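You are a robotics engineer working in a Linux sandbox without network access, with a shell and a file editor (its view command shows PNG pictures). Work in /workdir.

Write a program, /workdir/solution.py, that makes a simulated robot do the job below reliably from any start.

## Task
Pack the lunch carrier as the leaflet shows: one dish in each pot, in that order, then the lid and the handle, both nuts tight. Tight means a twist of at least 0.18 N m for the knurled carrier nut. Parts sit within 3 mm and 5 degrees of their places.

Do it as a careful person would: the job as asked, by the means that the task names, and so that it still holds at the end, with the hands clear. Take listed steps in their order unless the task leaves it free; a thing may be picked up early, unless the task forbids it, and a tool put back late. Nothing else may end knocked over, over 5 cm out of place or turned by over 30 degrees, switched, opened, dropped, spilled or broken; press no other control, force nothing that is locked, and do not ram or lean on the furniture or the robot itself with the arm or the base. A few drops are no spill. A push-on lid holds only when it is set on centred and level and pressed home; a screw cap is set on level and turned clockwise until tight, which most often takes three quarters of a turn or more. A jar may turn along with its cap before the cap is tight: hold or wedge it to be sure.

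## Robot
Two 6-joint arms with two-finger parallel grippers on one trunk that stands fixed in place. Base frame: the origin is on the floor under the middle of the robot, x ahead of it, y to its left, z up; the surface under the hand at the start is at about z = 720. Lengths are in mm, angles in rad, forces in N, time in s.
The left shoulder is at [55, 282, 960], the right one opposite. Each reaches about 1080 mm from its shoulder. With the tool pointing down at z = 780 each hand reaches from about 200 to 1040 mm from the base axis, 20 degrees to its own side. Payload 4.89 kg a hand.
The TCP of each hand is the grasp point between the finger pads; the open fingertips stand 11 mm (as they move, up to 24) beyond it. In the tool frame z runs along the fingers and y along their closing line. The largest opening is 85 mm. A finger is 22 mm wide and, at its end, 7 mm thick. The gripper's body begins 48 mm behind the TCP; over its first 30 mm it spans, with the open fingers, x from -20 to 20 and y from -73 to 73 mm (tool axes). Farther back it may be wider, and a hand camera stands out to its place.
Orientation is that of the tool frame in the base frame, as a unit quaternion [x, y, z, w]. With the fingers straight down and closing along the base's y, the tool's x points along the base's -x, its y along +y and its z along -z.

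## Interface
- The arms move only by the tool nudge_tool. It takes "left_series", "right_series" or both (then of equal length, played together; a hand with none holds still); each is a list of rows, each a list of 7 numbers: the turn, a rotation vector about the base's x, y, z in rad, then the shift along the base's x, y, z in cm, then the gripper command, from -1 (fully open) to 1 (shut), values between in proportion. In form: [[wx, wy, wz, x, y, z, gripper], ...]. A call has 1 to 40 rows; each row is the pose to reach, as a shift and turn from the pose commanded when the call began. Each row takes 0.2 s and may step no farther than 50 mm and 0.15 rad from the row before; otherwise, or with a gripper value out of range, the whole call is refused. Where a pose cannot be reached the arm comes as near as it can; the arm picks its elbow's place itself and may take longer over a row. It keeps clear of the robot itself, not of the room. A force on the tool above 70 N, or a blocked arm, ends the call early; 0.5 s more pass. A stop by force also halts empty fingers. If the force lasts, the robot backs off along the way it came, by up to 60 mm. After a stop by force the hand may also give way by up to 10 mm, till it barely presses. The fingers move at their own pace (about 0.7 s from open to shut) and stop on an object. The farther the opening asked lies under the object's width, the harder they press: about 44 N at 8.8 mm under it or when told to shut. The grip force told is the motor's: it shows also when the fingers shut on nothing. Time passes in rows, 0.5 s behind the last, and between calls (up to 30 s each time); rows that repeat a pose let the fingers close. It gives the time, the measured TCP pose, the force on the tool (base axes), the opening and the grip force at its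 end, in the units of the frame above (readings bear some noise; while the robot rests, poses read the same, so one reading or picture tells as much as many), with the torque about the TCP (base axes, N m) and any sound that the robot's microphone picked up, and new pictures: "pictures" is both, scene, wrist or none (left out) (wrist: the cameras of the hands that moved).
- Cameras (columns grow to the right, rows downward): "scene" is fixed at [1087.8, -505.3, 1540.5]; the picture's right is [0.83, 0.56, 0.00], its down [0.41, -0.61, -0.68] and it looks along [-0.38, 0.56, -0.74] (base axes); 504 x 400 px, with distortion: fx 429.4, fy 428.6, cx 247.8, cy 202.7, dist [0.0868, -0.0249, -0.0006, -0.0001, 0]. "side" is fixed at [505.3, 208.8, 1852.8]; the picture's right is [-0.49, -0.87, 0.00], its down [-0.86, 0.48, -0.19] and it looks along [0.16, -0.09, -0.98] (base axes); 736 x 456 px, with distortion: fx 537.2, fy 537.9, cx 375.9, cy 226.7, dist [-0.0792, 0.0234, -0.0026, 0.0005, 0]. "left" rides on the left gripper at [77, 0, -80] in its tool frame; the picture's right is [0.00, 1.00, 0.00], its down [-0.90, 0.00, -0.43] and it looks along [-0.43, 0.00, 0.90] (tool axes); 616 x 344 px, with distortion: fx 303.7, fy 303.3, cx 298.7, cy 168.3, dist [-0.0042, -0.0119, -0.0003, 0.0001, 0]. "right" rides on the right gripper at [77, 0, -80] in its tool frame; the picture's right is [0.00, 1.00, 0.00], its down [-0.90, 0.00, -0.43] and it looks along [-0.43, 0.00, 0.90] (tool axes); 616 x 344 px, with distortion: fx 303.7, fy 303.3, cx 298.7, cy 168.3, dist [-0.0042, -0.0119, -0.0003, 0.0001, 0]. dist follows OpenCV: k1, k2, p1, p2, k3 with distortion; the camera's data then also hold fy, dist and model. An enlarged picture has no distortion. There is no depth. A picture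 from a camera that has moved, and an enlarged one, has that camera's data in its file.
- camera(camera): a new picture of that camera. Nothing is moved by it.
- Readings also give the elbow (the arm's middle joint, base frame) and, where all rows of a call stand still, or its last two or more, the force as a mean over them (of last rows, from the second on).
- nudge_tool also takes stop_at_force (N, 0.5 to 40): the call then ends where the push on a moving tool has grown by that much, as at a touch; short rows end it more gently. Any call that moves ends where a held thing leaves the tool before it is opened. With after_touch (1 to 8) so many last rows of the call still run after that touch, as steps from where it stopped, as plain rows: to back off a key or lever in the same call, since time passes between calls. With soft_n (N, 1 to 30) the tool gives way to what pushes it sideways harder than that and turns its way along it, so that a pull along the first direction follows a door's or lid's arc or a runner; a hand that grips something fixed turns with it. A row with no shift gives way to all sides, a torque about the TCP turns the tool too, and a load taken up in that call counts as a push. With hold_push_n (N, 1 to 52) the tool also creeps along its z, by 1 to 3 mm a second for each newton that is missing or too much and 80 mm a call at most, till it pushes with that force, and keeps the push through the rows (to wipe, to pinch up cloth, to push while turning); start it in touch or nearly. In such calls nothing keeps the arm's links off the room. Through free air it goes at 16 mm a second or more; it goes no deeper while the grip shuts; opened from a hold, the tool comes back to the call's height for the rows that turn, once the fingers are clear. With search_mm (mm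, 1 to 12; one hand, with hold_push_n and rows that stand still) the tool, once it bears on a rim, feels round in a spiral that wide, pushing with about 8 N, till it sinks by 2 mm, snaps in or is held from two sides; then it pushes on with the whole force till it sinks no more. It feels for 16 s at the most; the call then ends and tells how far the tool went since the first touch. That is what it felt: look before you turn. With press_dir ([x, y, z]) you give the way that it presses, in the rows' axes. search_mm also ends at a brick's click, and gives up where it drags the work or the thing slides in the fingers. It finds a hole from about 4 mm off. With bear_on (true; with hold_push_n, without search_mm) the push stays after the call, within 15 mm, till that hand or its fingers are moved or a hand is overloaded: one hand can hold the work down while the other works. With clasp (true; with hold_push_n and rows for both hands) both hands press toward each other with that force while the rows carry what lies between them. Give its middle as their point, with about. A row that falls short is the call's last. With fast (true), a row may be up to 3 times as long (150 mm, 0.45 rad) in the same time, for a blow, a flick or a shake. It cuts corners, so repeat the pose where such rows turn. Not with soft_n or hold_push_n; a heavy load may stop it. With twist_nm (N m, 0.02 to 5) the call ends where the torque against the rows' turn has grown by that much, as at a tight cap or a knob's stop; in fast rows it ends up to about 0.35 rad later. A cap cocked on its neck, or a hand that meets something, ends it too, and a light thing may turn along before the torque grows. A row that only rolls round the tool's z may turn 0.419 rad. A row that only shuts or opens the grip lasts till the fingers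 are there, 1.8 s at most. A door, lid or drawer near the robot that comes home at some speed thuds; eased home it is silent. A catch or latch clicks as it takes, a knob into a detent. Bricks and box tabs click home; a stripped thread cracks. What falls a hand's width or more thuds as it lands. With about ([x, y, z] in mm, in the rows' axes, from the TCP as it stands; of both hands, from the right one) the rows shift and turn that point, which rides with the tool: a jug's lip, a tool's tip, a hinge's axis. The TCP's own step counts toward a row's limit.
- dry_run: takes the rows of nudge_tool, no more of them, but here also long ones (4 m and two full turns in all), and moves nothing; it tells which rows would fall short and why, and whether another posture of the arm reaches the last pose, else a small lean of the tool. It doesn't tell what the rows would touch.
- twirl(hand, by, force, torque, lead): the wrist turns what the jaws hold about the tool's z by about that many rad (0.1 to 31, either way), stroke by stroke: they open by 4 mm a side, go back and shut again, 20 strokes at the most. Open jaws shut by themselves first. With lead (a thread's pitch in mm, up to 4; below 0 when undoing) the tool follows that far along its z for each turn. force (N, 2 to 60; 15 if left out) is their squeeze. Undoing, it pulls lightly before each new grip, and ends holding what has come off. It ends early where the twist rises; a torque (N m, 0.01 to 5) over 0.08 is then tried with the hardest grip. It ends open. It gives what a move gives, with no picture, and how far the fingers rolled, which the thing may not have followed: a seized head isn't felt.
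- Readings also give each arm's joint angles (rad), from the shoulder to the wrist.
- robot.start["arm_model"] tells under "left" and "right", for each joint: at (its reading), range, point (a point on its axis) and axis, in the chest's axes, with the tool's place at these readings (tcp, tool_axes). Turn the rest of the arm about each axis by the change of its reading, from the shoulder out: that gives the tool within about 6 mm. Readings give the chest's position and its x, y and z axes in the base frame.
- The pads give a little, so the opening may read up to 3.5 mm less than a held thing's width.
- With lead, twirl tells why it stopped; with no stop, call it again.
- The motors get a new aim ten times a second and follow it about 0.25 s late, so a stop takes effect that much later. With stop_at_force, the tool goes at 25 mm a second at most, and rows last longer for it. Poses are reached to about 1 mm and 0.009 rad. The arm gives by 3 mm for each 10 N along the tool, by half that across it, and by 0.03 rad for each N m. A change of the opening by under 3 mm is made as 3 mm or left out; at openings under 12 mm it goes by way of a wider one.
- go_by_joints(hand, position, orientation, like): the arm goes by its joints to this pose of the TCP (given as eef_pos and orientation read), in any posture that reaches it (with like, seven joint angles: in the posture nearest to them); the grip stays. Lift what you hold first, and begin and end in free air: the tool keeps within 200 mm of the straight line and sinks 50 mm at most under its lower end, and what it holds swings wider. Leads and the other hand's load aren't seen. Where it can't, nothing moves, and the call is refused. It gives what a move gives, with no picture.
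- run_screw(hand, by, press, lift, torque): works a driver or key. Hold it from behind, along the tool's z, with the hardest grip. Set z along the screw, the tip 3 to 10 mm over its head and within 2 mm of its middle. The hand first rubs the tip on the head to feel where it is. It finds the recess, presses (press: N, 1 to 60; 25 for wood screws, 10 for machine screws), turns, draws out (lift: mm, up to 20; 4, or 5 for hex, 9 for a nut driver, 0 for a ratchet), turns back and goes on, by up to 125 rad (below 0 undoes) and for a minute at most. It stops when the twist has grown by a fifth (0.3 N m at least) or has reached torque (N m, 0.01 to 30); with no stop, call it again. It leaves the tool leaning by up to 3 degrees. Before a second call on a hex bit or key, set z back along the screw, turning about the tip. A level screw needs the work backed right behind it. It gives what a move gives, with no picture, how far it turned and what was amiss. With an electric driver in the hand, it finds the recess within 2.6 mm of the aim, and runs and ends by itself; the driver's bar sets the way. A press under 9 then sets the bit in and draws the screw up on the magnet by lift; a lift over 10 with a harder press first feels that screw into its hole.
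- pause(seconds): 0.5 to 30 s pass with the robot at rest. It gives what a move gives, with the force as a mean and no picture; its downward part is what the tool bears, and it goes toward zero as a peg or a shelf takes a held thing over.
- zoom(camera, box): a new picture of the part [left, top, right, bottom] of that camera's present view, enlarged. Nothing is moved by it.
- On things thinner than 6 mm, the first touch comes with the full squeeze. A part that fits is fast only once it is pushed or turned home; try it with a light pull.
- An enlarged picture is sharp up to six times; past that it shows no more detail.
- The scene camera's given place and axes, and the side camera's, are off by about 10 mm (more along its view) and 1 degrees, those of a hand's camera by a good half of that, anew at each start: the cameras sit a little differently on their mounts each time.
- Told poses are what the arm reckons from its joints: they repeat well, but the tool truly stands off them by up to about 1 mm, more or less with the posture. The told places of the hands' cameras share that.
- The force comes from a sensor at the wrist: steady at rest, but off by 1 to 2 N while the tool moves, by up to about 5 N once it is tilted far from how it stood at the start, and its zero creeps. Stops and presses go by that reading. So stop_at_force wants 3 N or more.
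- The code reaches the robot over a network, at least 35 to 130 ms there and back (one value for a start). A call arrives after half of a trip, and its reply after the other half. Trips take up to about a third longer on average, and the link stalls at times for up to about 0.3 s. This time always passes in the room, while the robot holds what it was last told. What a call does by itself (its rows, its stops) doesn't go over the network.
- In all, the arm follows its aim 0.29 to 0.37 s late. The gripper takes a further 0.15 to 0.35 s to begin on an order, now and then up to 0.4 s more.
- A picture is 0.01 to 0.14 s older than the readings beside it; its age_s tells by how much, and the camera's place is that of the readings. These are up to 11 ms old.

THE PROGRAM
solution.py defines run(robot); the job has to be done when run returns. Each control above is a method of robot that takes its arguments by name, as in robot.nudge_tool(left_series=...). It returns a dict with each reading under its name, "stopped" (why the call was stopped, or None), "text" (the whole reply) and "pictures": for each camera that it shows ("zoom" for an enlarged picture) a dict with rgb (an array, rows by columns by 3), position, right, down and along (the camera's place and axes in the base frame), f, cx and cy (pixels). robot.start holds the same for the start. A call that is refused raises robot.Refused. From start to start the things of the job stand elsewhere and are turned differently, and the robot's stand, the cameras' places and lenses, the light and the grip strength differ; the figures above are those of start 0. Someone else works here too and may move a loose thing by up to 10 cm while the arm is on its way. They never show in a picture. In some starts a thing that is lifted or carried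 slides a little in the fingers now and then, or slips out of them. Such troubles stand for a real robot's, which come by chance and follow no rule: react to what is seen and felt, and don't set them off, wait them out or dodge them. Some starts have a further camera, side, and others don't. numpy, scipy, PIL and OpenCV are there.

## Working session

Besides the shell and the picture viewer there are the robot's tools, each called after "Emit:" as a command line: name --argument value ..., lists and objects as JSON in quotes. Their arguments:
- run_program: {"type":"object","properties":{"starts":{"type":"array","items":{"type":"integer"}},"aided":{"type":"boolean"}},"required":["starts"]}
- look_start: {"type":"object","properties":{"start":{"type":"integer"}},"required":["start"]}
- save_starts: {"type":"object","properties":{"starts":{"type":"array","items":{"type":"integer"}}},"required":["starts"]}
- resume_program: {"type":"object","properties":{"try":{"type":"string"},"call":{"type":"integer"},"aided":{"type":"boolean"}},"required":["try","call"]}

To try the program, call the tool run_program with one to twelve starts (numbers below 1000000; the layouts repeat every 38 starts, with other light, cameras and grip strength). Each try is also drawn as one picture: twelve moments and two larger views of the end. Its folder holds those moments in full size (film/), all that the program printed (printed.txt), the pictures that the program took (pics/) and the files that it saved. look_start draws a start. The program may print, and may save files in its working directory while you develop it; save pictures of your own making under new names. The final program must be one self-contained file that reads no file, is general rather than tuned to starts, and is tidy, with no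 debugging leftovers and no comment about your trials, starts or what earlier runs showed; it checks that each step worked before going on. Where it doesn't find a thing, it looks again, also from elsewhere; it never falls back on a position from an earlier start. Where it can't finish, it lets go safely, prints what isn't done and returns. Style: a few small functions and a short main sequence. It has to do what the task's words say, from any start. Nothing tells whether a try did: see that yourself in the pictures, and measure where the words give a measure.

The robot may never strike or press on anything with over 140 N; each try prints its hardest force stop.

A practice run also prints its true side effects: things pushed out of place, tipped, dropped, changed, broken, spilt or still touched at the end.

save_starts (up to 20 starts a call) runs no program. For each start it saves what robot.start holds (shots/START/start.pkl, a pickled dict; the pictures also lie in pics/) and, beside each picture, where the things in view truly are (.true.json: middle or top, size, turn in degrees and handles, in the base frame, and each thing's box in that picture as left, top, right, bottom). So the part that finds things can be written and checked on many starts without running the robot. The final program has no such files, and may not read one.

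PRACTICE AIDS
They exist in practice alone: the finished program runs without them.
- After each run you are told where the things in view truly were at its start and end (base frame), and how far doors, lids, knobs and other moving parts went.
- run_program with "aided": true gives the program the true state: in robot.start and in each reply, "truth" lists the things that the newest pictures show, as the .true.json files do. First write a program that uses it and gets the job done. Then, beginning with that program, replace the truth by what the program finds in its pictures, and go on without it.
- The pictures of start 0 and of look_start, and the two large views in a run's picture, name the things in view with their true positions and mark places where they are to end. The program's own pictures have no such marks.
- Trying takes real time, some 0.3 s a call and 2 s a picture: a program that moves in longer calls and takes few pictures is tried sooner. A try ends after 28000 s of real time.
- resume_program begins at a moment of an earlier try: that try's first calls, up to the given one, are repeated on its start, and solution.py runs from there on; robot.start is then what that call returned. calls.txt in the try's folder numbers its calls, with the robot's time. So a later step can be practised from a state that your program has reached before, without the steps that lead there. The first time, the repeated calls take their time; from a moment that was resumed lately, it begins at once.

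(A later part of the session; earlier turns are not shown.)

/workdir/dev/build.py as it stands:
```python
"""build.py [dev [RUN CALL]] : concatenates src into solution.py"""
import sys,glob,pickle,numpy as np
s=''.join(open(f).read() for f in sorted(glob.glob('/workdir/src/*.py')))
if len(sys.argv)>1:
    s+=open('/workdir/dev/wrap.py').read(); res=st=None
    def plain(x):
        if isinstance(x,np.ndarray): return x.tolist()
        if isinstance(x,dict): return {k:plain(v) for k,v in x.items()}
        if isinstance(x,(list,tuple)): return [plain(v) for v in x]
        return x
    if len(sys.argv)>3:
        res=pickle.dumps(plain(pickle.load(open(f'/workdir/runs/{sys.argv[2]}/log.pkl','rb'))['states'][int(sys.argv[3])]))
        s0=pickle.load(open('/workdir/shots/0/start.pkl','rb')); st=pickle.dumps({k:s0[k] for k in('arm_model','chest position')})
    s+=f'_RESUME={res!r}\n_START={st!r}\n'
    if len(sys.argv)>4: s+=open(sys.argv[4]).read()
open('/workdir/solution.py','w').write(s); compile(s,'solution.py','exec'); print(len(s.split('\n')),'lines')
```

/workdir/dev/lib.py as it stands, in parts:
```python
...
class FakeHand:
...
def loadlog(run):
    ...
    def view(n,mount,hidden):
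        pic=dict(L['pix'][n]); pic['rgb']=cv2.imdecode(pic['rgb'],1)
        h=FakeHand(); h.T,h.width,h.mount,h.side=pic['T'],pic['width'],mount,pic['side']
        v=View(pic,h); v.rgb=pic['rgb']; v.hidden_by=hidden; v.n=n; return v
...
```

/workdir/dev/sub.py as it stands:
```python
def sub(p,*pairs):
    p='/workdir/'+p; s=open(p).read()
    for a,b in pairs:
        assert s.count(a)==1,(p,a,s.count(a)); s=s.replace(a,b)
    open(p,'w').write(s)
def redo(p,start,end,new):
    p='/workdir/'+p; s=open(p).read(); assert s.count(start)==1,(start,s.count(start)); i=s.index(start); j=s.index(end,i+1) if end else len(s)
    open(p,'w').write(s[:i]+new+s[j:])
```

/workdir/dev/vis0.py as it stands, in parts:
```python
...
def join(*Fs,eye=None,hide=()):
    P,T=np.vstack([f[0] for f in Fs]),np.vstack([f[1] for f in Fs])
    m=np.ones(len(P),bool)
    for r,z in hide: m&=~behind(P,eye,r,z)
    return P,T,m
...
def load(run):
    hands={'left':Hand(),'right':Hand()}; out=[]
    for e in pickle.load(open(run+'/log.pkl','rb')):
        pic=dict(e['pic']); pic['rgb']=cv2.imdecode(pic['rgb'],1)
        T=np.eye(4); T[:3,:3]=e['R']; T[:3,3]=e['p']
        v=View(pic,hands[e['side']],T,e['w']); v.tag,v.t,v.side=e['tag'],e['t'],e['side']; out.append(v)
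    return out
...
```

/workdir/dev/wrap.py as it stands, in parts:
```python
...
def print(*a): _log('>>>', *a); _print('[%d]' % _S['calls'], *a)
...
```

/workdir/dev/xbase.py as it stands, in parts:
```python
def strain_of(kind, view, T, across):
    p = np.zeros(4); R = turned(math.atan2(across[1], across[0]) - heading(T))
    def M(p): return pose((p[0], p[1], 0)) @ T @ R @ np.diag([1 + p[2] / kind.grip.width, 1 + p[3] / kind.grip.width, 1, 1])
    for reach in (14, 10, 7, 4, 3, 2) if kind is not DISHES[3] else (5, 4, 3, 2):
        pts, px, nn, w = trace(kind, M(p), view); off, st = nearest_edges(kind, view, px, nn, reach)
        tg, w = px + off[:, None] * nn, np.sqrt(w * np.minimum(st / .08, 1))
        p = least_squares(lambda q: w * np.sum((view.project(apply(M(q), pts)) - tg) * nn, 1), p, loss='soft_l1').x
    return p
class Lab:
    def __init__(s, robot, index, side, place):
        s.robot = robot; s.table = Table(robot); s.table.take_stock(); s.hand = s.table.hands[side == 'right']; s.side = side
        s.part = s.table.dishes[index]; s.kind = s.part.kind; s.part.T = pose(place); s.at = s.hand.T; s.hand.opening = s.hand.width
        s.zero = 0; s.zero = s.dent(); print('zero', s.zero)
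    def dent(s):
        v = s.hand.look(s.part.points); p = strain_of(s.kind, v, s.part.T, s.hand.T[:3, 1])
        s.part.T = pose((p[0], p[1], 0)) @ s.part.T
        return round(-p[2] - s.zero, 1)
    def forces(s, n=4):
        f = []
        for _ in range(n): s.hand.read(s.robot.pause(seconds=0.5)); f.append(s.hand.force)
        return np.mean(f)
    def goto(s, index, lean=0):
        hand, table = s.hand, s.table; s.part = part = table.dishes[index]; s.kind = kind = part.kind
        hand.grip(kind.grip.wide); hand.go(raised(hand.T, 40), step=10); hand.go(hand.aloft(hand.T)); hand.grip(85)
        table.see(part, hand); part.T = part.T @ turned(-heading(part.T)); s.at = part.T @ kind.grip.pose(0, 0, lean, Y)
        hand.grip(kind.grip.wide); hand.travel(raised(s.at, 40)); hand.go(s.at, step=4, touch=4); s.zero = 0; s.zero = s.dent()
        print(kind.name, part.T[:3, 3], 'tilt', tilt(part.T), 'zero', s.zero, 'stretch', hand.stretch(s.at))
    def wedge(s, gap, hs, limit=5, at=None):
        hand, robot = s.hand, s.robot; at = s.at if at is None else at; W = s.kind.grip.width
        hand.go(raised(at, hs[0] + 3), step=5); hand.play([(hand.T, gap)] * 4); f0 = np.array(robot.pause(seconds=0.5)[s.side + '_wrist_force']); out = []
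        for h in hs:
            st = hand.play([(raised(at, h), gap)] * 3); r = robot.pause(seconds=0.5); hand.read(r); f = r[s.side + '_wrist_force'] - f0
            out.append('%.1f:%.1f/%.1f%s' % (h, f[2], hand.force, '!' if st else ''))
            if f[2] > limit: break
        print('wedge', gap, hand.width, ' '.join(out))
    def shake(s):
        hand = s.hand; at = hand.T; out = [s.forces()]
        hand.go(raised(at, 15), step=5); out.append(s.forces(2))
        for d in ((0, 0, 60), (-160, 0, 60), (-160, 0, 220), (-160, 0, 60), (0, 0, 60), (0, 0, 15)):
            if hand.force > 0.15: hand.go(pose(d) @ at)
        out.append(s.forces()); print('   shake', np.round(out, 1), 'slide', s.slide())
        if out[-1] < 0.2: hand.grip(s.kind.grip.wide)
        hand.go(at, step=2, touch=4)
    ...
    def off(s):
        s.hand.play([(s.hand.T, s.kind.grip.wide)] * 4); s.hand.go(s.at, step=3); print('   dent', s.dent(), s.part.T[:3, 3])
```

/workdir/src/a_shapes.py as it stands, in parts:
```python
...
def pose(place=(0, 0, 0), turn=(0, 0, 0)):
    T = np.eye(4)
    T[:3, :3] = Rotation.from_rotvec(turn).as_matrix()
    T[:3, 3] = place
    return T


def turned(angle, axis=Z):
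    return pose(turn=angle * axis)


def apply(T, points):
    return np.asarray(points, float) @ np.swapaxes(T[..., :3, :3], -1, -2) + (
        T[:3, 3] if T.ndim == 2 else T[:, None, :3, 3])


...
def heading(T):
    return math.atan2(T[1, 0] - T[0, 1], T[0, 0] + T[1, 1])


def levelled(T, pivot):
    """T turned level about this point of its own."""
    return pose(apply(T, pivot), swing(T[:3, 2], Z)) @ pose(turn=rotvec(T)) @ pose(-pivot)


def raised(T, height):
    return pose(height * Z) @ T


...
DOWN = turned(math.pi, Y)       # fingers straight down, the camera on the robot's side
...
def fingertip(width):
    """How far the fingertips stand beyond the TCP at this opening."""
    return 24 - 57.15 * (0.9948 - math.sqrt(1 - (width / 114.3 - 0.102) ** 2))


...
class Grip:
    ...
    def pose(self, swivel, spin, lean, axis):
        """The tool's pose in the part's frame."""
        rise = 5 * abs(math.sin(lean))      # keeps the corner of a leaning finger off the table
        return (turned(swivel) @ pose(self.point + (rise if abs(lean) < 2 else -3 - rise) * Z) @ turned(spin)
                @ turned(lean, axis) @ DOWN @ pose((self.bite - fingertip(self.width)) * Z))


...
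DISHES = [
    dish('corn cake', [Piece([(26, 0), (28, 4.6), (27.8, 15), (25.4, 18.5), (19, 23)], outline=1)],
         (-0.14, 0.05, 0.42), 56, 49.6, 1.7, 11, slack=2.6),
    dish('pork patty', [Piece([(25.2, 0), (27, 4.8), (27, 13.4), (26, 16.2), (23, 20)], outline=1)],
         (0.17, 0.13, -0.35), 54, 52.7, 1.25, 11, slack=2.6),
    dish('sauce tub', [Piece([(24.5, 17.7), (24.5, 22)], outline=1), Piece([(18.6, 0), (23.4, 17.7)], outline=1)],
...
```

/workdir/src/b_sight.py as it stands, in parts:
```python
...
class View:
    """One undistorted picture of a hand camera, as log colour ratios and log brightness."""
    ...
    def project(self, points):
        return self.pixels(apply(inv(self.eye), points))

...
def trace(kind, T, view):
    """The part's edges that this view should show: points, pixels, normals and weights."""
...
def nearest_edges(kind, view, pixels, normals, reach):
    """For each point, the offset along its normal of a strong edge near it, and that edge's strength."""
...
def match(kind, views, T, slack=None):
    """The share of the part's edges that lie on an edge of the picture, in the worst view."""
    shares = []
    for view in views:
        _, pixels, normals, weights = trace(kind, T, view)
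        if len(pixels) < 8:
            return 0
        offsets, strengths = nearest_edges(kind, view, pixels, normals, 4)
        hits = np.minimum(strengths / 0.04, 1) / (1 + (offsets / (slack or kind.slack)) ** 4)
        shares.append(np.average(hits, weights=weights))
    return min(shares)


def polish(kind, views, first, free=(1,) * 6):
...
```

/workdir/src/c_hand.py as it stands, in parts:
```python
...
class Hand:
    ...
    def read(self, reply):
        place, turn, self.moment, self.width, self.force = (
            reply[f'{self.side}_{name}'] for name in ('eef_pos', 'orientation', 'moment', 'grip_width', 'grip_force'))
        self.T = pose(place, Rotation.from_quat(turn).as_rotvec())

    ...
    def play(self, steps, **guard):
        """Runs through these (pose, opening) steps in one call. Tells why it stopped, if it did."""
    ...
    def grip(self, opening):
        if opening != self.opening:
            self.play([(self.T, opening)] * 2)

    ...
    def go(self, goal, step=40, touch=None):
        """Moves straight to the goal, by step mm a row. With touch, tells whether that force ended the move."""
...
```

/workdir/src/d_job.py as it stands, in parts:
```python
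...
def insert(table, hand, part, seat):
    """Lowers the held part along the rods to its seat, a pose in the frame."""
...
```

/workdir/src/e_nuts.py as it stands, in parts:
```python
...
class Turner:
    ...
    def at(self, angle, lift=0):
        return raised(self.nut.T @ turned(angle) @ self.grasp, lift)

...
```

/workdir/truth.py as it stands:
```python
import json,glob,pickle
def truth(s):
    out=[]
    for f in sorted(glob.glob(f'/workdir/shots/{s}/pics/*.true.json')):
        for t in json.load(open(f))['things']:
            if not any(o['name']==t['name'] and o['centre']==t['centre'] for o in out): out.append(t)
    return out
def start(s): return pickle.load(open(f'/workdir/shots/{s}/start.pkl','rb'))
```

Emit:
resume_program --try "032_start191" --call 236

```text
start 191: the program ran to its end; ended at 628 s after 193 calls; force stops 0; side effects: none; picture: runs/036_start191/film.png
truly, at the start (base frame, mm): lunch carrier frame middle [790.0, -1.0, 816.0], turned -89.0 degrees; carrier pot middle [865.0, 224.0, 749.0], turned 30.0 degrees; thick corn cake middle [612.0, -414.0, 740.0], turned 150.0 degrees; carrier pot middle [634.0, 165.0, 749.0], turned 0.0 degrees; pork patty middle [745.0, -406.0, 745.0], turned -107.0 degrees; carrier pot middle [822.0, 445.0, 748.0], turned 146.0 degrees; green sauce tub middle [807.0, -286.0, 745.0], turned 99.0 degrees; carrier pot middle [660.0, 351.0, 749.0], turned -89.0 degrees; little caramel flan middle [728.0, -312.0, 744.0], turned -79.0 degrees; carrier lid middle [672.0, -168.0, 744.0], turned -89.0 degrees; carrier handle middle [655.0, -4.0, 760.0], turned -89.0 degrees; knurled carrier nut middle [893.0, 76.0, 730.0], turned -137.0 degrees; knurled carrier nut middle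 [853.0, -123.0, 738.0], turned 88.0 degrees; green serving mat middle [748.0, -347.0, 732.0], turned -89.0 degrees; lunch board middle [740.0, -2.0, 725.0], turned -89.0 degrees
truly, at the end (base frame, mm): lunch carrier frame middle [790.0, -1.0, 816.0], turned -89.0 degrees; carrier pot middle [790.0, -1.0, 789.0], turned -89.0 degrees; carrier pot middle [790.0, -1.0, 755.0], turned 92.0 degrees; pork patty middle [745.0, -407.0, 745.0], turned -107.0 degrees; carrier pot middle [822.0, 446.0, 748.0], turned 146.0 degrees; green sauce tub middle [807.0, -287.0, 745.0], turned 99.0 degrees; carrier pot middle [660.0, 351.0, 749.0], turned -89.0 degrees; little caramel flan middle [728.0, -315.0, 744.0], turned -80.0 degrees; carrier lid middle [672.0, -168.0, 744.0], turned -89.0 degrees; carrier handle middle [655.0, -4.0, 760.0], turned -89.0 degrees; knurled carrier nut middle [893.0, 76.0, 730.0], turned -137.0 degrees; knurled carrier nut middle [853.0, -123.0, 738.0], turned 88.0 degrees; green serving mat middle [749.0, -347.0, 732.0], turned -89.0 degrees; lunch board middle [740.0, -2.0, 725.0], turned -89.0 degrees; lunch carrier leaflet middle [1119.0, -11.0, 853.0], turned -79.0 degrees
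[1] zero 0.0
[16] wedge 51.5 52.5 12.0:0.6/0.0 8.0:0.4/0.7 4.0:1.5/1.4 2.0:2.4/1.9 0.0:2.8/2.8 -1.5:1.7/2.9
[34]    shake [2.9 2.4 2.5] slide [ 1.6 -0.7  1.3]
[38]    dent 0.3 [ 745.08 -406.6   733.1 ]
[50] flan [ 726.77 -311.85  733.85] tilt 0.0 zero 0.9 stretch 564.3765804612428
[77] wedge 52.5 52.8 16.5:0.0/0.1 15.0:0.4/0.1 13.5:1.0/0.1 12.0:1.9/0.6 10.5:1.9/0.3 9.0:3.9/0.7 7.5:5.0/1.8 6.0:0.7/0.2 4.5:0.2/0.4 3.0:0.4/0.7 1.5:0.3/0.6 0.0:0.3/0.8
[80]    dent -0.1 [ 726.44 -313.06  733.85]
[95] wedge 50 49.9 16.5:0.4/0.0 15.0:0.5/0.0 13.5:1.4/0.5 12.0:2.5/0.5 10.5:4.4/0.4 9.0:7.4/1.7
[98]    dent 0.0 [ 726.29 -314.18  733.85]
[111] wedge 47.5 47.2 16.5:0.6/0.1 15.0:1.0/0.0 13.5:1.5/0.2 12.0:2.3/0.0 10.5:5.6/1.0
[114]    dent -0.0 [ 727.09 -314.49  733.85]
[127] sauce tub [ 806.43 -286.31  732.94] tilt 2.580956827951785e-08 zero 1.0 stretch 648.4451032757191
[156] wedge 48 48.0 18.0:0.0/0.2 16.5:0.0/0.1 15.0:0.1/0.1 13.5:1.1/1.5 12.0:1.3/1.1 10.5:1.0/0.7 9.0:0.6/0.2 7.5:0.5/0.7 6.0:0.8/0.7 4.5:0.6/0.9 3.0:0.5/0.4 1.5:0.5/0.3 0.0:0.0/0.5
[159]    dent -0.1 [ 806.63 -287.3   732.94]
[188] wedge 47.2 47.7 18.0:0.1/0.0 16.5:0.5/0.1 15.0:1.0/0.1 13.5:3.5/2.2 12.0:3.0/3.7 10.5:3.0/4.1 9.0:3.6/3.5 7.5:3.3/3.8 6.0:3.6/2.7 4.5:3.3/3.4 3.0:3.6/2.9 1.5:3.5/3.1 0.0:2.9/2.8
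[191]    dent 0.1 [ 806.01 -287.04  732.94]
[191] END 628 s
```

```bash
cd /workdir; grep -n "PACK" runs/032_start196/log.txt | head -3; grep -E "see (corn|pork|sauce|flan)" runs/032_start196/log.txt | head -4 | cut -c1-150
python - <<'E'
import re
s=open('/workdir/dev/xbase.py').read()
s=s.replace("        s.zero = 0; s.zero = s.dent(); print('zero', s.zero)\n","        if place is not None: s.part.T = pose(place); s.zero = 0; s.zero = s.dent(); print('zero', s.zero)\n").replace("s.part.T = pose(place); s.at","s.at")
s+='''    def trials(s, seqs, count, floor=8):
        hand, W0 = s.hand, s.kind.grip.width; W = W0; res = {}
        for k in range(count):
            name = list(seqs)[k % len(seqs)]; flags = ''
            for w in seqs[name]: flags += '!' if hand.play([(s.at, W + w)] * 3) else ''
            f = s.forces(3); w = hand.width - W
            hand.play([(s.at, W0 + 14)] * 4); out = '%.1f/%.1f%s' % (-w, f, flags)
            if flags or f < 1.5:
                d = s.dent()
                if d - (W0 - W) > 0.5: out += '(%.1f)' % (d - (W0 - W)); W = W0 - d
            res.setdefault(name, []).append(out)
            if W < W0 - floor: break
        for name in res: print(name, ' '.join(res[name]))
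        print('W', W)
'''
open('/workdir/dev/xbase.py','w').write(s)
E
cat dev/xbase.py > dev/x11.py; cat >> dev/x11.py <<'E'
def _run(robot):
    lab = Lab(robot, 0, 'right', None); hand = lab.hand
    lab.goto(0)
    for gap in (53, 51, 49.6):
        lab.wedge(gap, np.arange(16.5, -0.1, -1.5)); lab.off()
    lab.goto(3)
    lab.trials(dict(steps=[4, -0.6, -3.8, -7], one=[4, -7], near=[4, -0.6, -7], two=[4, -2.8, -7]), 32)
E
python dev/build.py dev 032_start196 $(grep -m1 PACK runs/032_start196/log.txt | sed 's/\[ *\([0-9]*\).*/\1/') dev/x11.py
```

```text
16:[  98   149 p43] PACK pot
27:[ 137   215 p53] PACK corn cake
39:[ 180   282 p63] PACK pot
[  78   128 p33]  see flan right match 0.94 [ 745.6 -433.1  734.1] yaw -2.1 tilt 0.0 ERR [ 0.6 -0.1  0.1] yaw 0.0 tilt 0.0 0.1s
[  82   132 p35]  see sauce tub right match 0.82 [ 858.7 -175.2  728.8] yaw 12.0 tilt 0.0 ERR [ 0.7 -0.2 -1.2] yaw 0.0 tilt 0.0 0.1s
[  86   137 p37]  see pork patty right match 0.99 [ 848.9 -449.9  730.1] yaw -6.7 tilt 29.5 ERR [ 0.3  0.2 -0.2] yaw 0.0 tilt 4.5 0.3s
[  90   141 p39]  see corn cake right match 0.97 [ 686.4 -342.   731.7] yaw -5.5 tilt 0.0 ERR [1.4 0.  1.2] yaw 0.0 tilt -5.0 0.0s
1513 lines
```

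Emit:
resume_program --try "032_start196" --call 99

```text
start 196: the program ran to its end; ended at 566 s after 337 calls; force stops 0; side effects: carrier flan broken; picture: runs/037_start196/film.png
truly, at the start (base frame, mm): lunch carrier frame middle [855.0, -7.0, 816.0], turned -90.0 degrees; carrier pot middle [877.0, 168.0, 749.0], turned -90.0 degrees; thick corn cake middle [685.0, -342.0, 742.0], turned -64.0 degrees; carrier pot middle [733.0, 168.0, 749.0], turned -90.0 degrees; pork patty middle [849.0, -455.0, 739.0], turned -83.0 degrees; carrier pot middle [920.0, 373.0, 749.0], turned -46.0 degrees; green sauce tub middle [858.0, -175.0, 741.0], turned -128.0 degrees; carrier pot middle [720.0, 441.0, 748.0], turned 30.0 degrees; little caramel flan middle [745.0, -433.0, 744.0], turned -162.0 degrees; carrier lid middle [733.0, -172.0, 744.0], turned -90.0 degrees; carrier handle middle [720.0, -7.0, 760.0], turned -90.0 degrees; knurled carrier nut middle [874.0, -246.0, 738.0], turned 55.0 degrees; knurled carrier nut middle [931.0, -273.0, 738.0], turned -29.0 degrees; green serving mat middle [805.0, -352.0, 732.0], turned -90.0 degrees; lunch board middle [805.0, -7.0, 725.0], turned -90.0 degrees
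truly, at the end (base frame, mm): lunch carrier frame middle [855.0, -7.0, 816.0], turned -90.0 degrees; carrier pot middle [877.0, 168.0, 749.0], turned -90.0 degrees; thick corn cake middle [682.0, -341.0, 742.0], turned -62.0 degrees; carrier pot middle [733.0, 168.0, 749.0], turned -90.0 degrees; pork patty middle [849.0, -457.0, 738.0], turned -83.0 degrees; carrier pot middle [920.0, 373.0, 749.0], turned -46.0 degrees; green sauce tub middle [858.0, -175.0, 741.0], turned -128.0 degrees; carrier pot middle [720.0, 442.0, 748.0], turned 30.0 degrees; little caramel flan middle [746.0, -433.0, 744.0], turned -171.0 degrees; carrier lid middle [733.0, -172.0, 744.0], turned -90.0 degrees; carrier handle middle [720.0, -7.0, 760.0], turned -90.0 degrees; knurled carrier nut middle [874.0, -246.0, 738.0], turned 55.0 degrees; knurled carrier nut middle [931.0, -273.0, 738.0], turned -29.0 degrees; green serving mat middle [806.0, -350.0, 732.0], turned -90.0 degrees; lunch board middle [805.0, -7.0, 725.0], turned -90.0 degrees
[13] corn cake [ 685.89 -342.17  732.18] tilt 2.580956827951785e-08 zero 0.6 stretch 518.4263946191033
[40] wedge 53 52.8 16.5:1.2/0.0 15.0:1.0/0.0 13.5:1.0/0.1 12.0:0.8/0.2 10.5:1.1/0.0 9.0:0.7/0.3 7.5:1.2/0.4 6.0:1.4/0.9 4.5:1.4/1.0 3.0:1.8/0.9 1.5:1.7/0.8 0.0:2.3/1.6
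[43]    dent 0.1 [ 684.97 -342.66  732.18]
[62] wedge 51 51.6 16.5:0.1/0.0 15.0:0.5/0.1 13.5:0.7/0.1 12.0:0.8/0.2 10.5:0.9/0.4 9.0:2.3/1.1 7.5:3.6/1.5 6.0:7.1/2.5
[65]    dent -0.1 [ 683.55 -341.38  732.18]
[80] wedge 49.6 50.1 16.5:-0.7/0.1 15.0:-0.1/0.2 13.5:0.1/0.1 12.0:0.9/0.3 10.5:2.5/0.8 9.0:5.1/1.9
[83]    dent 0.2 [ 682.59 -342.01  732.18]
[96] flan [ 745.8  -432.59  733.98] tilt 1.4901161193847656e-08 zero 0.5 stretch 574.7432473656365
[335] steps 7.5/2.9! 7.5/3.2! 8.1/3.0! 7.1/1.1! 8.6/2.3 8.9/2.1 8.3/1.9 6.5/0.8!
[335] one 6.0/2.0 6.0/2.3 6.3/2.1 6.5/1.4 6.5/1.0! 7.7/1.6 7.1/1.2 8.6/1.8
[335] near 7.2/3.1 8.4/4.1 8.7/3.8 6.2/0.8! 7.4/1.6 8.6/2.0 8.6/1.8 7.1/1.2
[335] two 7.5/3.0 6.3/2.2 6.3/1.0!(2.2) 8.3/1.9 6.5/0.6! 7.1/1.0 7.1/1.3 7.1/0.8
[335] W 51.8
[335] END 566 s
```

```bash
cd /workdir
cat >> dev/xbase.py <<'E'
    def centre(s):
        hand, W = s.hand, s.kind.grip.width
        hand.play([(s.at, W + 4)] * 3); hand.play([(s.at, W - 0.3)] * 3); hand.play([(s.at, W + 8)] * 3)
        across = s.at[:3, 1]; s.part.T = pose(across * ((s.at - s.part.T)[:3, 3] @ across)) @ s.part.T
    def scissor(s, gap, beta, top, out_by=1, deep=4, limit=6.5):
        hand, robot = s.hand, s.robot; R = s.kind.grip.width / 2; c = math.sqrt(R * R - gap * gap / 4); F = s.part.T
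        xm = math.copysign(c + out_by - 11 * math.cos(beta), beta); b = abs(beta)
        def P(zm, be=beta, pivot=None):
            T = pose((xm, 0, zm)) @ turned(beta, Y) @ DOWN @ pose(-fingertip(gap) * Z)
            return F @ pose(top * Z) @ turned(be - beta, Y) @ pose(-top * Z) @ T
        z0 = top + 3 + 11 * math.sin(b); z1 = deep + 11 * math.sin(b)
        hand.go(raised(s.at, 26), step=8); hand.go(P(z0 + 4), step=8); hand.play([(hand.T, gap)] * 4); f0 = np.array(robot.pause(seconds=0.5)[s.side + '_wrist_force']); out = []
        def step(T, tag):
            st = hand.play([(T, gap)] * 3); r = robot.pause(seconds=0.5); hand.read(r); f = r[s.side + '_wrist_force'] - f0
            out.append('%s:%.1f/%.1f%s' % (tag, f[2], hand.force, '!' if st else '')); return f[2] > limit
        for zm in np.arange(z0 - 4, z1 - 0.1, -1.8):
            if step(P(zm), '%.0f' % (zm + abs(xm) * math.tan(b))): break
        else:
            for be in np.linspace(beta, 0, 7)[1:]: step(P(zm, be), 'r%.1f' % be)
            T = P(zm, 0); tipz = (inv(F) @ T)[2, 3] - fingertip(gap)
            for d in np.linspace(0, tipz - 5, 4)[1:]: step(raised(T, -d), 'd%.0f' % (tipz - d))
        print('scissor', gap, beta, hand.width, ' '.join(out))
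E
cat dev/xbase.py > dev/x12.py; cat >> dev/x12.py <<'E'
def _run(robot):
    lab = Lab(robot, 0, 'right', None); hand = lab.hand
    for index, top, cases in ((3, 20, ((49, 0.5), (48, -0.7))), (0, 18, ((51, 0.6),))):
        for gap, beta in cases:
            lab.goto(index); lab.centre(); lab.scissor(gap, beta, top)
            if hand.force > 0.4: lab.shake()
            lab.off()
E
python dev/build.py dev 032_start196 98 dev/x12.py
```

```text
1535 lines
```

Emit:
resume_program --try "032_start196" --call 99

```text
start 196: the program ran to its end; ended at 393 s after 190 calls; force stops 0; side effects: none; picture: runs/038_start196/film.png
truly, at the start (base frame, mm): lunch carrier frame middle [855.0, -7.0, 816.0], turned -90.0 degrees; carrier pot middle [877.0, 168.0, 749.0], turned -90.0 degrees; thick corn cake middle [685.0, -342.0, 742.0], turned -64.0 degrees; carrier pot middle [733.0, 168.0, 749.0], turned -90.0 degrees; pork patty middle [849.0, -455.0, 739.0], turned -83.0 degrees; carrier pot middle [920.0, 373.0, 749.0], turned -46.0 degrees; green sauce tub middle [858.0, -175.0, 741.0], turned -128.0 degrees; carrier pot middle [720.0, 441.0, 748.0], turned 30.0 degrees; little caramel flan middle [745.0, -433.0, 744.0], turned -162.0 degrees; carrier lid middle [733.0, -172.0, 744.0], turned -90.0 degrees; carrier handle middle [720.0, -7.0, 760.0], turned -90.0 degrees; knurled carrier nut middle [874.0, -246.0, 738.0], turned 55.0 degrees; knurled carrier nut middle [931.0, -273.0, 738.0], turned -29.0 degrees; green serving mat middle [805.0, -352.0, 732.0], turned -90.0 degrees; lunch board middle [805.0, -7.0, 725.0], turned -90.0 degrees
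truly, at the end (base frame, mm): lunch carrier frame middle [855.0, -7.0, 816.0], turned -90.0 degrees; carrier pot middle [877.0, 168.0, 749.0], turned -90.0 degrees; thick corn cake middle [683.0, -342.0, 742.0], turned -64.0 degrees; carrier pot middle [733.0, 168.0, 749.0], turned -90.0 degrees; pork patty middle [849.0, -457.0, 739.0], turned -82.0 degrees; carrier pot middle [920.0, 373.0, 749.0], turned -47.0 degrees; green sauce tub middle [858.0, -175.0, 741.0], turned -128.0 degrees; carrier pot middle [720.0, 441.0, 748.0], turned 30.0 degrees; little caramel flan middle [749.0, -435.0, 744.0], turned -170.0 degrees; carrier lid middle [733.0, -172.0, 744.0], turned -90.0 degrees; carrier handle middle [720.0, -7.0, 760.0], turned -90.0 degrees; knurled carrier nut middle [874.0, -246.0, 738.0], turned 55.0 degrees; knurled carrier nut middle [931.0, -273.0, 738.0], turned -29.0 degrees; green serving mat middle [804.0, -352.0, 732.0], turned -90.0 degrees; lunch board middle [805.0, -7.0, 725.0], turned -90.0 degrees
[13] flan [ 745.24 -432.96  733.87] tilt 0.0 zero 0.4 stretch 574.0895645316272
[36] scissor 49 0.5 50.7 26:0.6/0.0 24:0.6/0.1 22:1.6/0.5 20:2.1/0.7 19:2.5/0.9 17:3.0/1.2 15:6.0/3.8 13:8.5/4.5
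[49]    shake [5.  0.1 0. ] slide [-0.8 -2.9 -0.2]
[54]    dent -0.2 [ 745.41 -433.29  733.87]
[66] flan [ 733.29 -434.31  734.36] tilt 0.0 zero 0.7 stretch 562.3298047796636
[109] scissor 48 -0.7 47.1 30:0.2/0.0 28:0.6/0.0 27:1.1/0.8 25:0.9/0.7 23:1.4/1.2 21:0.9/1.1 19:1.9/1.2 18:1.4/0.9 16:1.6/1.6 r-0.6:-0.2/0.1 r-0.5:0.3/0.0 r-0.3:-0.2/0.1 r-0.2:0.0/0.1 r-0.1:0.0/0.0 r0.0:0.6/0.0 d13:0.9/0.1 d9:0.8/0.1 d5:0.9/0.2
[112]    dent 0.2 [ 733.75 -434.5   734.36]
[125] corn cake [ 685.6  -342.46  731.43] tilt 1.4901161193847656e-08 zero 0.1 stretch 517.6174262203706
[166] scissor 51 0.6 50.7 26:1.7/0.1 24:1.0/0.1 22:1.4/0.1 20:1.3/0.1 18:1.5/0.1 17:1.9/0.5 15:1.7/0.4 13:2.1/1.2 r0.5:0.2/0.1 r0.4:1.4/0.8 r0.3:0.7/0.4 r0.2:0.2/0.7 r0.1:0.7/0.7 r0.0:0.2/1.0 d11:1.3/0.5 d8:1.7/0.8 d5:1.4/1.7
[184]    shake [1.2 1.1 0.8] slide [-5.4  0.2 -4.3]
[188]    dent -0.0 [ 684.24 -341.78  731.43]
[188] END 393 s
```

```bash
cd /workdir
grep -E "left the tool|slipped" runs/0{19,20,30,32}_*/log.txt | grep -v "in row 5 (.*held thing" | sed 's/runs.//; s/log.txt//; s/stopped in //; s/the held thing left the tool/LEFT/' | cut -c1-170; echo; grep -E "in row 5 .*left the tool" runs/032_start{193,197,206}/log.txt | cut -c1-200; cat runs/018*/printed.txt | cut -c1-200
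```

```text
019_start15/:[ 350   538 p112]    stop left row 6 (left hand): LEFT;  [849.3, 31.3, 836.4] [-0.3, -0.1, 0.2] 48.3 []
019_start17/:[ 301   466 p98]    stop right row 6 (right hand): LEFT; [784.4, -268.7, 761.2] [0.3, -0.9, 0.2] 47.6 []
019_start17/:[ 302   468 p98] >>> Trying again: the sauce tub slipped out of the fingers.
019_start17/:[ 797  1244 p207]    stop right row 6 (right hand): LEFT; [677.8, -357.8, 758.8] [0.6, -0.1, -0.3] 46.8 []
019_start19/:[ 177   283 p63]    stop left row 6 (left hand): LEFT;  [919.1, 159.9, 753.3] [0.6, 0.0, -0.1] 47.7 []
019_start19/:[ 231   371 p77]    stop left row 6 (left hand): LEFT;  [919.7, 160.4, 752.3] [0.8, -0.2, 0.5] 46.5 []
019_start19/:[ 393   634 p119]    stop left row 6 (left hand): LEFT;  [920.1, 160.5, 752.3] [1.7, 0.5, 2.6] 46.8 []
019_start35/:[ 153   231 p58]    stop right row 6 (right hand): LEFT; [884.1, -234.4, 758.7] [0.3, -0.1, 0.7] 48.8 []
019_start35/:[ 154   233 p58]    stop right row 3 (right hand): LEFT; [883.9, -234.4, 758.8] [0.3, 0.2, -0.1] 45.2 []
020_start130/:[ 319   517 p103] >>> Trying again: the pot slipped out of the fingers.
020_start138/:[ 466   793 p138] >>> Trying again: the handle slipped out of the fingers.
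020_start145/:[ 296   485 p102] >>> Trying again: the pork patty slipped out of the fingers.
020_start146/:[ 160   267 p58] >>> Trying again: the corn cake slipped out of the fingers.
020_start146/:[ 190   313 p67]    stop right row 3 (right hand): LEFT; [809.1, -221.5, 753.6] [-0.4, 0.6, 1.8] 52.7 []
020_start146/:[ 545   923 p159]    stop right row 6 (right hand): LEFT; [928.3, -192.5, 985.4] [0.6, 0.6, 0.5] 22.0 ['heard: thud']
020_start146/:[ 545   923 p159] >>> Trying again: the nut slipped out of the fingers.
020_start146/:[ 693  1147 p227] >>> Trying again: the nut slipped out of the fingers.
030_start71/:[ 115   172 p48] >>> Trying again: the pot slipped out of the fingers.
030_start73/:[ 131   209 p53]    stop left row 18 (left hand): LEFT; [789.4, 38.6, 831.2] [-0.5, 0.0, -0.1] 0.0 []
030_start73/:[ 131   209 p53] >>> Trying again: the pot slipped out of the fingers.
030_start73/:[ 371   580 p112] >>> Trying again: the pot slipped out of the fingers.
032_start191/:[ 582   946 p143] >>> Trying again: the pork patty slipped out of the fingers.
032_start193/:[ 285   488 p90]    stop left row 17 (left hand): LEFT; [789.4, 232.4, 984.6] [0.7, 0.2, -0.2] 0.0 ['heard: thud']
032_start193/:[ 285   488 p90] >>> Trying again: the pot slipped out of the fingers.
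032_start196/:[ 292   470 p84]    stop right row 6 (right hand): LEFT; [849.3, -462.1, 985.2] [0.0, 1.1, 1.4] 51.3 ['heard: thud']
032_start196/:[ 295   473 p84] >>> Trying again: the pork patty slipped out of the fingers.
032_start196/:[ 632   997 p154] >>> Trying again: the flan slipped out of the fingers.
032_start197/:[ 121   180 p49]    stop left row 3 (left hand): LEFT;  [757.6, 46.5, 923.9] [0.4, 0.1, 0.7] 0.0 ['heard: thud']
032_start197/:[ 121   180 p49] >>> Trying again: the pot slipped out of the fingers.
032_start208/:[ 193   312 p61]    stop right row 9 (right hand): LEFT; [755.0, 43.8, 780.1] [0.7, 0.4, -0.4] 51.1 []
032_start208/:[ 204   325 p61] >>> Trying again: the corn cake slipped out of the fingers.
032_start222/:[ 557   854 p156] >>> Trying again: the nut has slipped.

runs/032_start193/log.txt:[ 380   680 p124]    stop right stopped in row 5 (right hand): the held thing left the tool; [770.8, -289.2, 760.7] [0.1, -1.6, -0.5] 47.2 []
runs/032_start206/log.txt:[ 339   522 p107]    stop right stopped in row 5 (right hand): the held thing left the tool; [663.1, -310.2, 751.6] [-0.9, -1.0, 1.0] 48.0 []
[0] left [-0.32 -0.32 -0.79]
[20] corn cake 72.0>72.0: 0.1 0.0 | 59.0>59.1: 0.2 0.0 | 56.0>56.1: 0.3 0.3 | 53.0>51.6: 1.3 1.2 | 50.0>49.2: 2.0 1.8
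[32] corn cake 72.0>72.0: 0.0 0.1 | 59.0>58.8: 0.0 0.0 | 56.0>56.1: 0.1 0.0 | 53.0>51.3: 1.1 1.3 | 50.0>48.9: 1.8 2.0
[38] corn cake 72.0>71.7: 0.0 0.0 | 50.5>50.7: 1.3 0.9
[50] corn cake 72.0>71.7: 0.1 0.0 | 59.0>58.8: 0.1 0.1 | 56.0>56.1: 0.1 0.1 | 53.0>52.8: 0.3 0.1 | 50.0>48.3: 1.7 2.0
[56] corn cake 72.0>71.1: 0.1 0.0 | 50.5>49.5: 1.2 1.0
[68] corn cake 72.0>71.1: 0.1 0.0 | 59.0>58.5: 0.1 0.1 | 56.0>55.2: 0.0 0.1 | 53.0>52.8: 0.6 0.5 | 50.0>48.0: 2.3 2.0
[69] 1.5 48.0
[71] 2.0 48.0
[81] END 348 s
```

```bash
cd /workdir; grep -E "load \['(corn|pork|sauce|flan)" runs/0{15,19,20,30,32}_*/log.txt | sed 's/runs.//; s/log.txt//' | awk '{print}' | sed -E "s/\[ *[0-9]+ +[0-9]+ p[0-9]+\] +load//; s/, 'frame [0-9.]+'//; s/frame d.*\|  \[/ERR[/; " | cut -c1-120 | head -0; python - <<'E'
import re,glob
for f in sorted(glob.glob('/workdir/runs/0[123]*/log.txt')):
    L=open(f).read().split('\n'); last={}
    out=[]
    for l in L:
        m=re.search(r'see (corn|pork|sauce|flan).*ERR \[(.*?)\]',l)
        if m: last[m[1]]=[float(x) for x in m[2].split()]
        m=re.search(r"load \['(corn|pork|sauce|flan).*? w ([\d.]+) ([\d.]+) d \[(.*?)\].*?\|  \[(.*?)\]",l)
        if m and m[1] in last:
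            d=[float(x) for x in m[4].split()]; e=[float(x) for x in m[5].split()]
            out.append('%s %s/%sN dz%.1f%s'%(m[1],m[2],m[3],last[m[1]][2]-e[2]-d[2],'*' if any(d) else ''))
    if out: print(f[14:27],' | '.join(out))
E
```

```text
019_start15/l corn 48.3/2.8N dz1.3* | pork 49.6/5.9N dz1.4* | sauce 48.0/2.9N dz0.6* | sauce 48.0/2.6N dz0.4* | flan 47.7/2.1N dz-1.1*
019_start17/l corn 47.9/3.2N dz3.2* | pork 50.8/3.8N dz-0.3* | sauce 47.9/3.8N dz-0.3* | flan 46.8/3.0N dz-0.6*
019_start35/l corn 44.8/1.8N dz0.1*
020_start122/ corn 47.2/4.0N dz2.6*
020_start130/ corn 49.2/3.6N dz3.3* | pork 50.4/3.9N dz0.1* | sauce 46.3/14.2N dz-2.6* | flan 46.1/3.2N dz0.3*
020_start133/ corn 48.6/2.5N dz2.6* | pork 50.9/2.5N dz0.3* | sauce 47.7/3.3N dz0.3* | flan 46.4/2.9N dz-0.6*
020_start135/ corn 48.8/2.1N dz2.6* | pork 51.1/2.8N dz0.1* | sauce 47.6/6.3N dz0.4* | flan 47.2/2.3N dz-0.9*
020_start138/ corn 49.6/2.2N dz3.0* | pork 51.6/2.3N dz1.1* | sauce 48.4/3.4N dz-0.8* | flan 47.6/3.0N dz-1.2*
020_start139/ corn 49.5/1.6N dz1.7*
020_start145/ corn 49.2/2.1N dz1.4*
020_start146/ corn 49.9/2.3N dz0.9* | pork 51.1/2.3N dz0.0* | sauce 46.8/10.4N dz0.0* | flan 47.1/2.6N dz-0.1*
020_start149/ corn 48.8/2.7N dz0.6*
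030_start71/l corn 49.7/1.9N dz0.3* | corn 49.1/1.8N dz0.5* | pork 52.0/2.3N dz0.1* | sauce 48.0/3.6N dz0.5* | flan 46.8/1.6N dz0.0*
030_start73/l corn 50.4/2.1N dz0.5* | pork 52.1/0.9N dz-0.6* | sauce 48.1/3.0N dz0.0* | flan 48.1/2.1N dz-2.0*
032_start191/ corn 49.3/2.2N dz-0.3 | pork 48.0/1.7N dz-0.4 | pork 48.3/1.6N dz-0.2
032_start193/ corn 49.6/2.5N dz-0.3 | pork 51.1/3.0N dz-0.1 | sauce 47.2/2.7N dz-0.4 | flan 47.5/3.3N dz-0.4
032_start194/ corn 47.3/1.9N dz-0.5* | corn 47.3/2.1N dz-0.2
032_start195/ corn 49.1/1.3N dz-0.3 | pork 51.6/1.3N dz-0.7 | sauce 47.5/2.1N dz-0.3 | flan 46.7/2.1N dz0.7
032_start196/ corn 48.9/1.7N dz0.0 | pork 50.7/1.1N dz0.9 | sauce 48.0/2.2N dz-1.0 | flan 44.4/1.1N dz0.2
032_start197/ corn 49.6/2.5N dz-0.7* | pork 51.8/2.1N dz-0.3 | sauce 48.0/2.3N dz0.1 | flan 47.4/3.3N dz0.4
032_start198/ corn 49.1/2.2N dz0.4 | pork 52.1/1.2N dz-0.4 | sauce 47.5/3.1N dz-0.1 | flan 47.2/2.0N dz-0.1
032_start206/ corn 49.7/2.3N dz-0.7* | pork 52.3/1.4N dz0.2 | sauce 48.0/1.4N dz-0.7 | flan 47.3/1.6N dz-3.7
032_start208/ corn 48.7/1.5N dz-0.3
032_start215/ corn 50.2/2.1N dz-0.1 | pork 51.5/2.0N dz0.5 | sauce 47.9/2.4N dz0.6 | flan 47.9/2.6N dz0.3
032_start221/ corn 50.5/1.9N dz0.3 | pork 52.1/1.6N dz-0.1 | sauce 47.5/2.8N dz-0.5 | flan 47.9/2.2N dz0.0
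032_start222/ corn 49.2/2.5N dz-0.4 | pork 52.0/1.8N dz0.2 | sauce 48.4/3.5N dz0.1 | flan 47.2/2.7N dz-0.1
```

```bash
cd /workdir; cat > dev/t43.py <<'E'
from lib import *
run=sys.argv[1]; K=DISHES[int(sys.argv[2])]; n0=int(sys.argv[3])
P=pickle.load(open(f'runs/{run}/log.pkl','rb')); L=loadlog(run); e=[e for e in L if e['K'] is K and e['n']<=n0][-1]; mount=e['views'][0][1]; T=levelled(e['T'],K.middle)
ims=[]
for n,p in sorted(P['pix'].items()):
    if n<n0: continue
    pic=dict(p); pic['rgb']=cv2.imdecode(pic['rgb'],1); h=FakeHand(); h.T,h.width,h.mount,h.side=pic['T'],pic['width'],mount,pic['side']
    v=View(pic,h); v.rgb=pic['rgb']; across=h.T[:3,1]; R=turned(math.atan2(across[1],across[0])-heading(T))
    def M(p): return pose((p[0],p[1],0))@T@R@np.diag([1+p[2]/K.grip.width,1+p[3]/K.grip.width,1,1])
    res=[]
    for d in (0,-2,-4,-6,-8):
      for dy in (0,1.5,-1.5):
        q=np.array([0,dy,d,0.])
        for reach in (5,4,3,2):
            pts,px,nn,w=trace(K,M(q),v); off,st=nearest_edges(K,v,px,nn,reach); tg,w=px+off[:,None]*nn,np.sqrt(w*np.minimum(st/.08,1))
            q=least_squares(lambda q:w*np.sum((v.project(apply(M(q),pts))-tg)*nn,1),q,loss='soft_l1').x
        res.append((match(K,[v],M(q),1.2),q))
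    s,q=max(res,key=lambda r:r[0]); print(n,'%.2f'%s,q); T=pose((q[0],q[1],0))@T
E
PYTHONPATH=dev:$PYTHONPATH python dev/t43.py 037_start196 3 96; grep stop runs/037_start196/log.txt | cut -c1-150
```

```text
96 0.86 [-0.29  0.09 -0.5  -0.03]
105 0.85 [ 0.26 -0.3  -0.85 -0.12]
134 0.84 [-0.69  0.36 -0.89 -0.14]
163 0.85 [ 1.28  0.01 -0.53 -0.02]
184 0.85 [-0.06 -0.12 -2.68 -0.03]
193 0.85 [-0.51 -0.6  -4.95 -0.12]
200 0.88 [ 0.11  0.73 -4.82 -0.19]
208 0.86 [-0.45 -0.72 -5.03 -0.12]
230 0.83 [-0.66 -0.2  -5.28 -0.15]
245 0.84 [ 0.45  0.27 -5.45  0.13]
274 0.89 [ 0.4   0.12 -5.31 -0.02]
289 0.86 [-0.21  0.13 -5.41 -0.24]
304 0.85 [-0.2   0.27 -5.41  0.12]
313 0.87 [-0.11 -0.01 -5.41 -0.24]
327 0.87 [ 0.22  0.08 -5.6  -0.06]
335 0.85 [ 0.2  -0.52 -5.34 -0.12]
[  99   282 p9]    stop right stopped in row 3 (right hand): the held thing left the tool; [746.3, -433.0, 759.6] [0.2, 0.1, 0.0] 50.7 []
[ 128   317 p10]    stop right stopped in row 3 (right hand): the held thing left the tool; [745.8, -432.5, 759.7] [0.8, 0.8, 0.1] 50.7 []
[ 157   354 p11]    stop right stopped in row 3 (right hand): the held thing left the tool; [746.0, -432.8, 759.2] [0.8, 0.0, 0.2] 50.7 []
[ 179   381 p12]    stop right stopped in row 3 (right hand): the held thing left the tool; [745.7, -432.4, 760.7] [0.9, 0.7, 0.4] 47.7 []
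[ 188   392 p13]    stop right stopped in row 3 (right hand): the held thing left the tool; [745.8, -433.4, 760.1] [0.9, 0.5, 0.6] 44.7 []
[ 203   409 p15]    stop right stopped in row 3 (right hand): the held thing left the tool; [745.9, -433.0, 760.0] [0.8, 0.1, 1.1] 45.6 []
[ 225   437 p16]    stop right stopped in row 3 (right hand): the held thing left the tool; [745.3, -433.3, 760.2] [1.0, 0.3, 0.8] 45.3 []
[ 240   456 p17]    stop right stopped in row 3 (right hand): the held thing left the tool; [746.7, -433.2, 759.2] [0.8, 0.5, 0.9] 45.3 []
[ 308   536 p21]    stop right stopped in row 3 (right hand): the held thing left the tool; [745.8, -432.5, 760.3] [0.8, 1.0, 0.4] 45.3 []
```

```bash
cd /workdir
python - <<'E'
import sys; sys.path.insert(0,'/workdir/dev')
from sub import *
p='/workdir/dev/xbase.py'; s=open(p).read()
a=s.index("    for reach in (14, 10"); b=s.index("class Lab")
s=s[:a]+'''    res = []
    for d in (0, -2.5, -5, -7.5):
      for dy in (0, 1.5, -1.5):
        p = np.array([*(dy * across[:2]), d, 0.])
        for reach in (8, 5, 4, 3, 2) if kind is not DISHES[3] else (5, 4, 3, 2):
            pts, px, nn, w = trace(kind, M(p), view); off, st = nearest_edges(kind, view, px, nn, reach)
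            tg, w = px + off[:, None] * nn, np.sqrt(w * np.minimum(st / .08, 1))
            p = least_squares(lambda q: w * np.sum((view.project(apply(M(q), pts)) - tg) * nn, 1), p, loss='soft_l1').x
        res.append((match(kind, [view], M(p), 1.2), p))
    return max(res, key=lambda r: r[0])[1]
'''+s[b:]
s+='''    def quick(s, seqs, count, floor=7):
        hand, W0 = s.hand, s.kind.grip.width; W = W0; res = {}
        for k in range(count):
            name = list(seqs)[k % len(seqs)]; flags = ''
            for w in seqs[name]: flags += '!' if hand.play([(s.at, W + w)] * 2) else ''
            f = s.forces(2); w = hand.width - W; out = '%.1f/%.1f%s' % (-w, f, flags)
            if flags or f < 1.5 or k == count - 1:
                hand.play([(s.at, W0 + 14)] * 4); d = s.dent()
                if d - (W0 - W) > 0.5: out += '(%.1f)' % (d - (W0 - W)); W = W0 - d
            res.setdefault(name, []).append(out)
            if W < W0 - floor: break
        for name in res: print(name, ' '.join(res[name]))
        print('W', W)
'''
open(p,'w').write(s)
E
cat dev/xbase.py > dev/x13.py; cat >> dev/x13.py <<'E'
def _run(robot):
    lab = Lab(robot, 0, 'right', None); hand = lab.hand
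    lab.goto(3); lab.quick(dict(one=[4, -7], near=[0.5, -7], far=[14, -7]), 45)
    lab.goto(0); lab.quick(dict(one=[4, -6.5], near=[0.5, -6.5], far=[14, -6.5]), 36)
E
python dev/build.py dev 032_start196 98 dev/x13.py
```

```text
1550 lines
```

Emit:
resume_program --try "032_start196" --call 99

```text
start 196: the program ran to its end; ended at 367 s after 172 calls; force stops 0; side effects: carrier cake broken; carrier flan broken; picture: runs/039_start196/film.png
truly, at the start (base frame, mm): lunch carrier frame middle [855.0, -7.0, 816.0], turned -90.0 degrees; carrier pot middle [877.0, 168.0, 749.0], turned -90.0 degrees; thick corn cake middle [685.0, -342.0, 742.0], turned -64.0 degrees; carrier pot middle [733.0, 168.0, 749.0], turned -90.0 degrees; pork patty middle [849.0, -455.0, 739.0], turned -83.0 degrees; carrier pot middle [920.0, 373.0, 749.0], turned -46.0 degrees; green sauce tub middle [858.0, -175.0, 741.0], turned -128.0 degrees; carrier pot middle [720.0, 441.0, 748.0], turned 30.0 degrees; little caramel flan middle [745.0, -433.0, 744.0], turned -162.0 degrees; carrier lid middle [733.0, -172.0, 744.0], turned -90.0 degrees; carrier handle middle [720.0, -7.0, 760.0], turned -90.0 degrees; knurled carrier nut middle [874.0, -246.0, 738.0], turned 55.0 degrees; knurled carrier nut middle [931.0, -273.0, 738.0], turned -29.0 degrees; green serving mat middle [805.0, -352.0, 732.0], turned -90.0 degrees; lunch board middle [805.0, -7.0, 725.0], turned -90.0 degrees
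truly, at the end (base frame, mm): lunch carrier frame middle [855.0, -7.0, 816.0], turned -90.0 degrees; carrier pot middle [877.0, 168.0, 749.0], turned -90.0 degrees; thick corn cake middle [681.0, -342.0, 740.0], turned -63.0 degrees; carrier pot middle [733.0, 168.0, 749.0], turned -90.0 degrees; pork patty middle [850.0, -456.0, 739.0], turned -85.0 degrees; carrier pot middle [920.0, 373.0, 749.0], turned -46.0 degrees; green sauce tub middle [858.0, -175.0, 741.0], turned -128.0 degrees; carrier pot middle [720.0, 441.0, 748.0], turned 30.0 degrees; little caramel flan middle [747.0, -433.0, 744.0], turned -161.0 degrees; carrier lid middle [733.0, -172.0, 744.0], turned -90.0 degrees; carrier handle middle [720.0, -7.0, 760.0], turned -90.0 degrees; knurled carrier nut middle [874.0, -246.0, 738.0], turned 55.0 degrees; knurled carrier nut middle [931.0, -273.0, 738.0], turned -29.0 degrees; green serving mat middle [809.0, -352.0, 732.0], turned -90.0 degrees; lunch board middle [805.0, -7.0, 725.0], turned -90.0 degrees
[13] flan [ 745.28 -433.03  733.85] tilt 0.0 zero 0.3 stretch 574.1098593656609
[81] one 6.3/2.5 6.3/2.5 8.4/4.0 6.3/2.5 6.4/2.5
[81] near 6.9/2.6 6.3/1.1!(2.4) 8.7/4.7 6.9/1.4!(1.7) 6.7/1.2!(2.1)
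[81] far 6.0/2.2 8.4/4.2 6.3/2.2 5.8/2.4 6.1/1.4(1.4)
[81] W 46.4
[94] corn cake [ 685.77 -342.02  732.  ] tilt 0.0 zero 0.4 stretch 518.0369210847554
[170] one 5.9/1.7 6.5/2.1!(0.8) 8.6/3.2 6.2/1.1!(2.7) 5.9/3.3 6.2/1.8!(1.9)
[170] near 5.9/0.8(1.4) 6.0/1.9!(0.7) 6.2/2.1 7.4/4.8 7.1/3.5
[170] far 6.6/1.7!(1.3) 8.3/3.7 6.5/1.9 5.9/2.8 6.2/2.0
[170] W 47.2
[170] END 367 s
```

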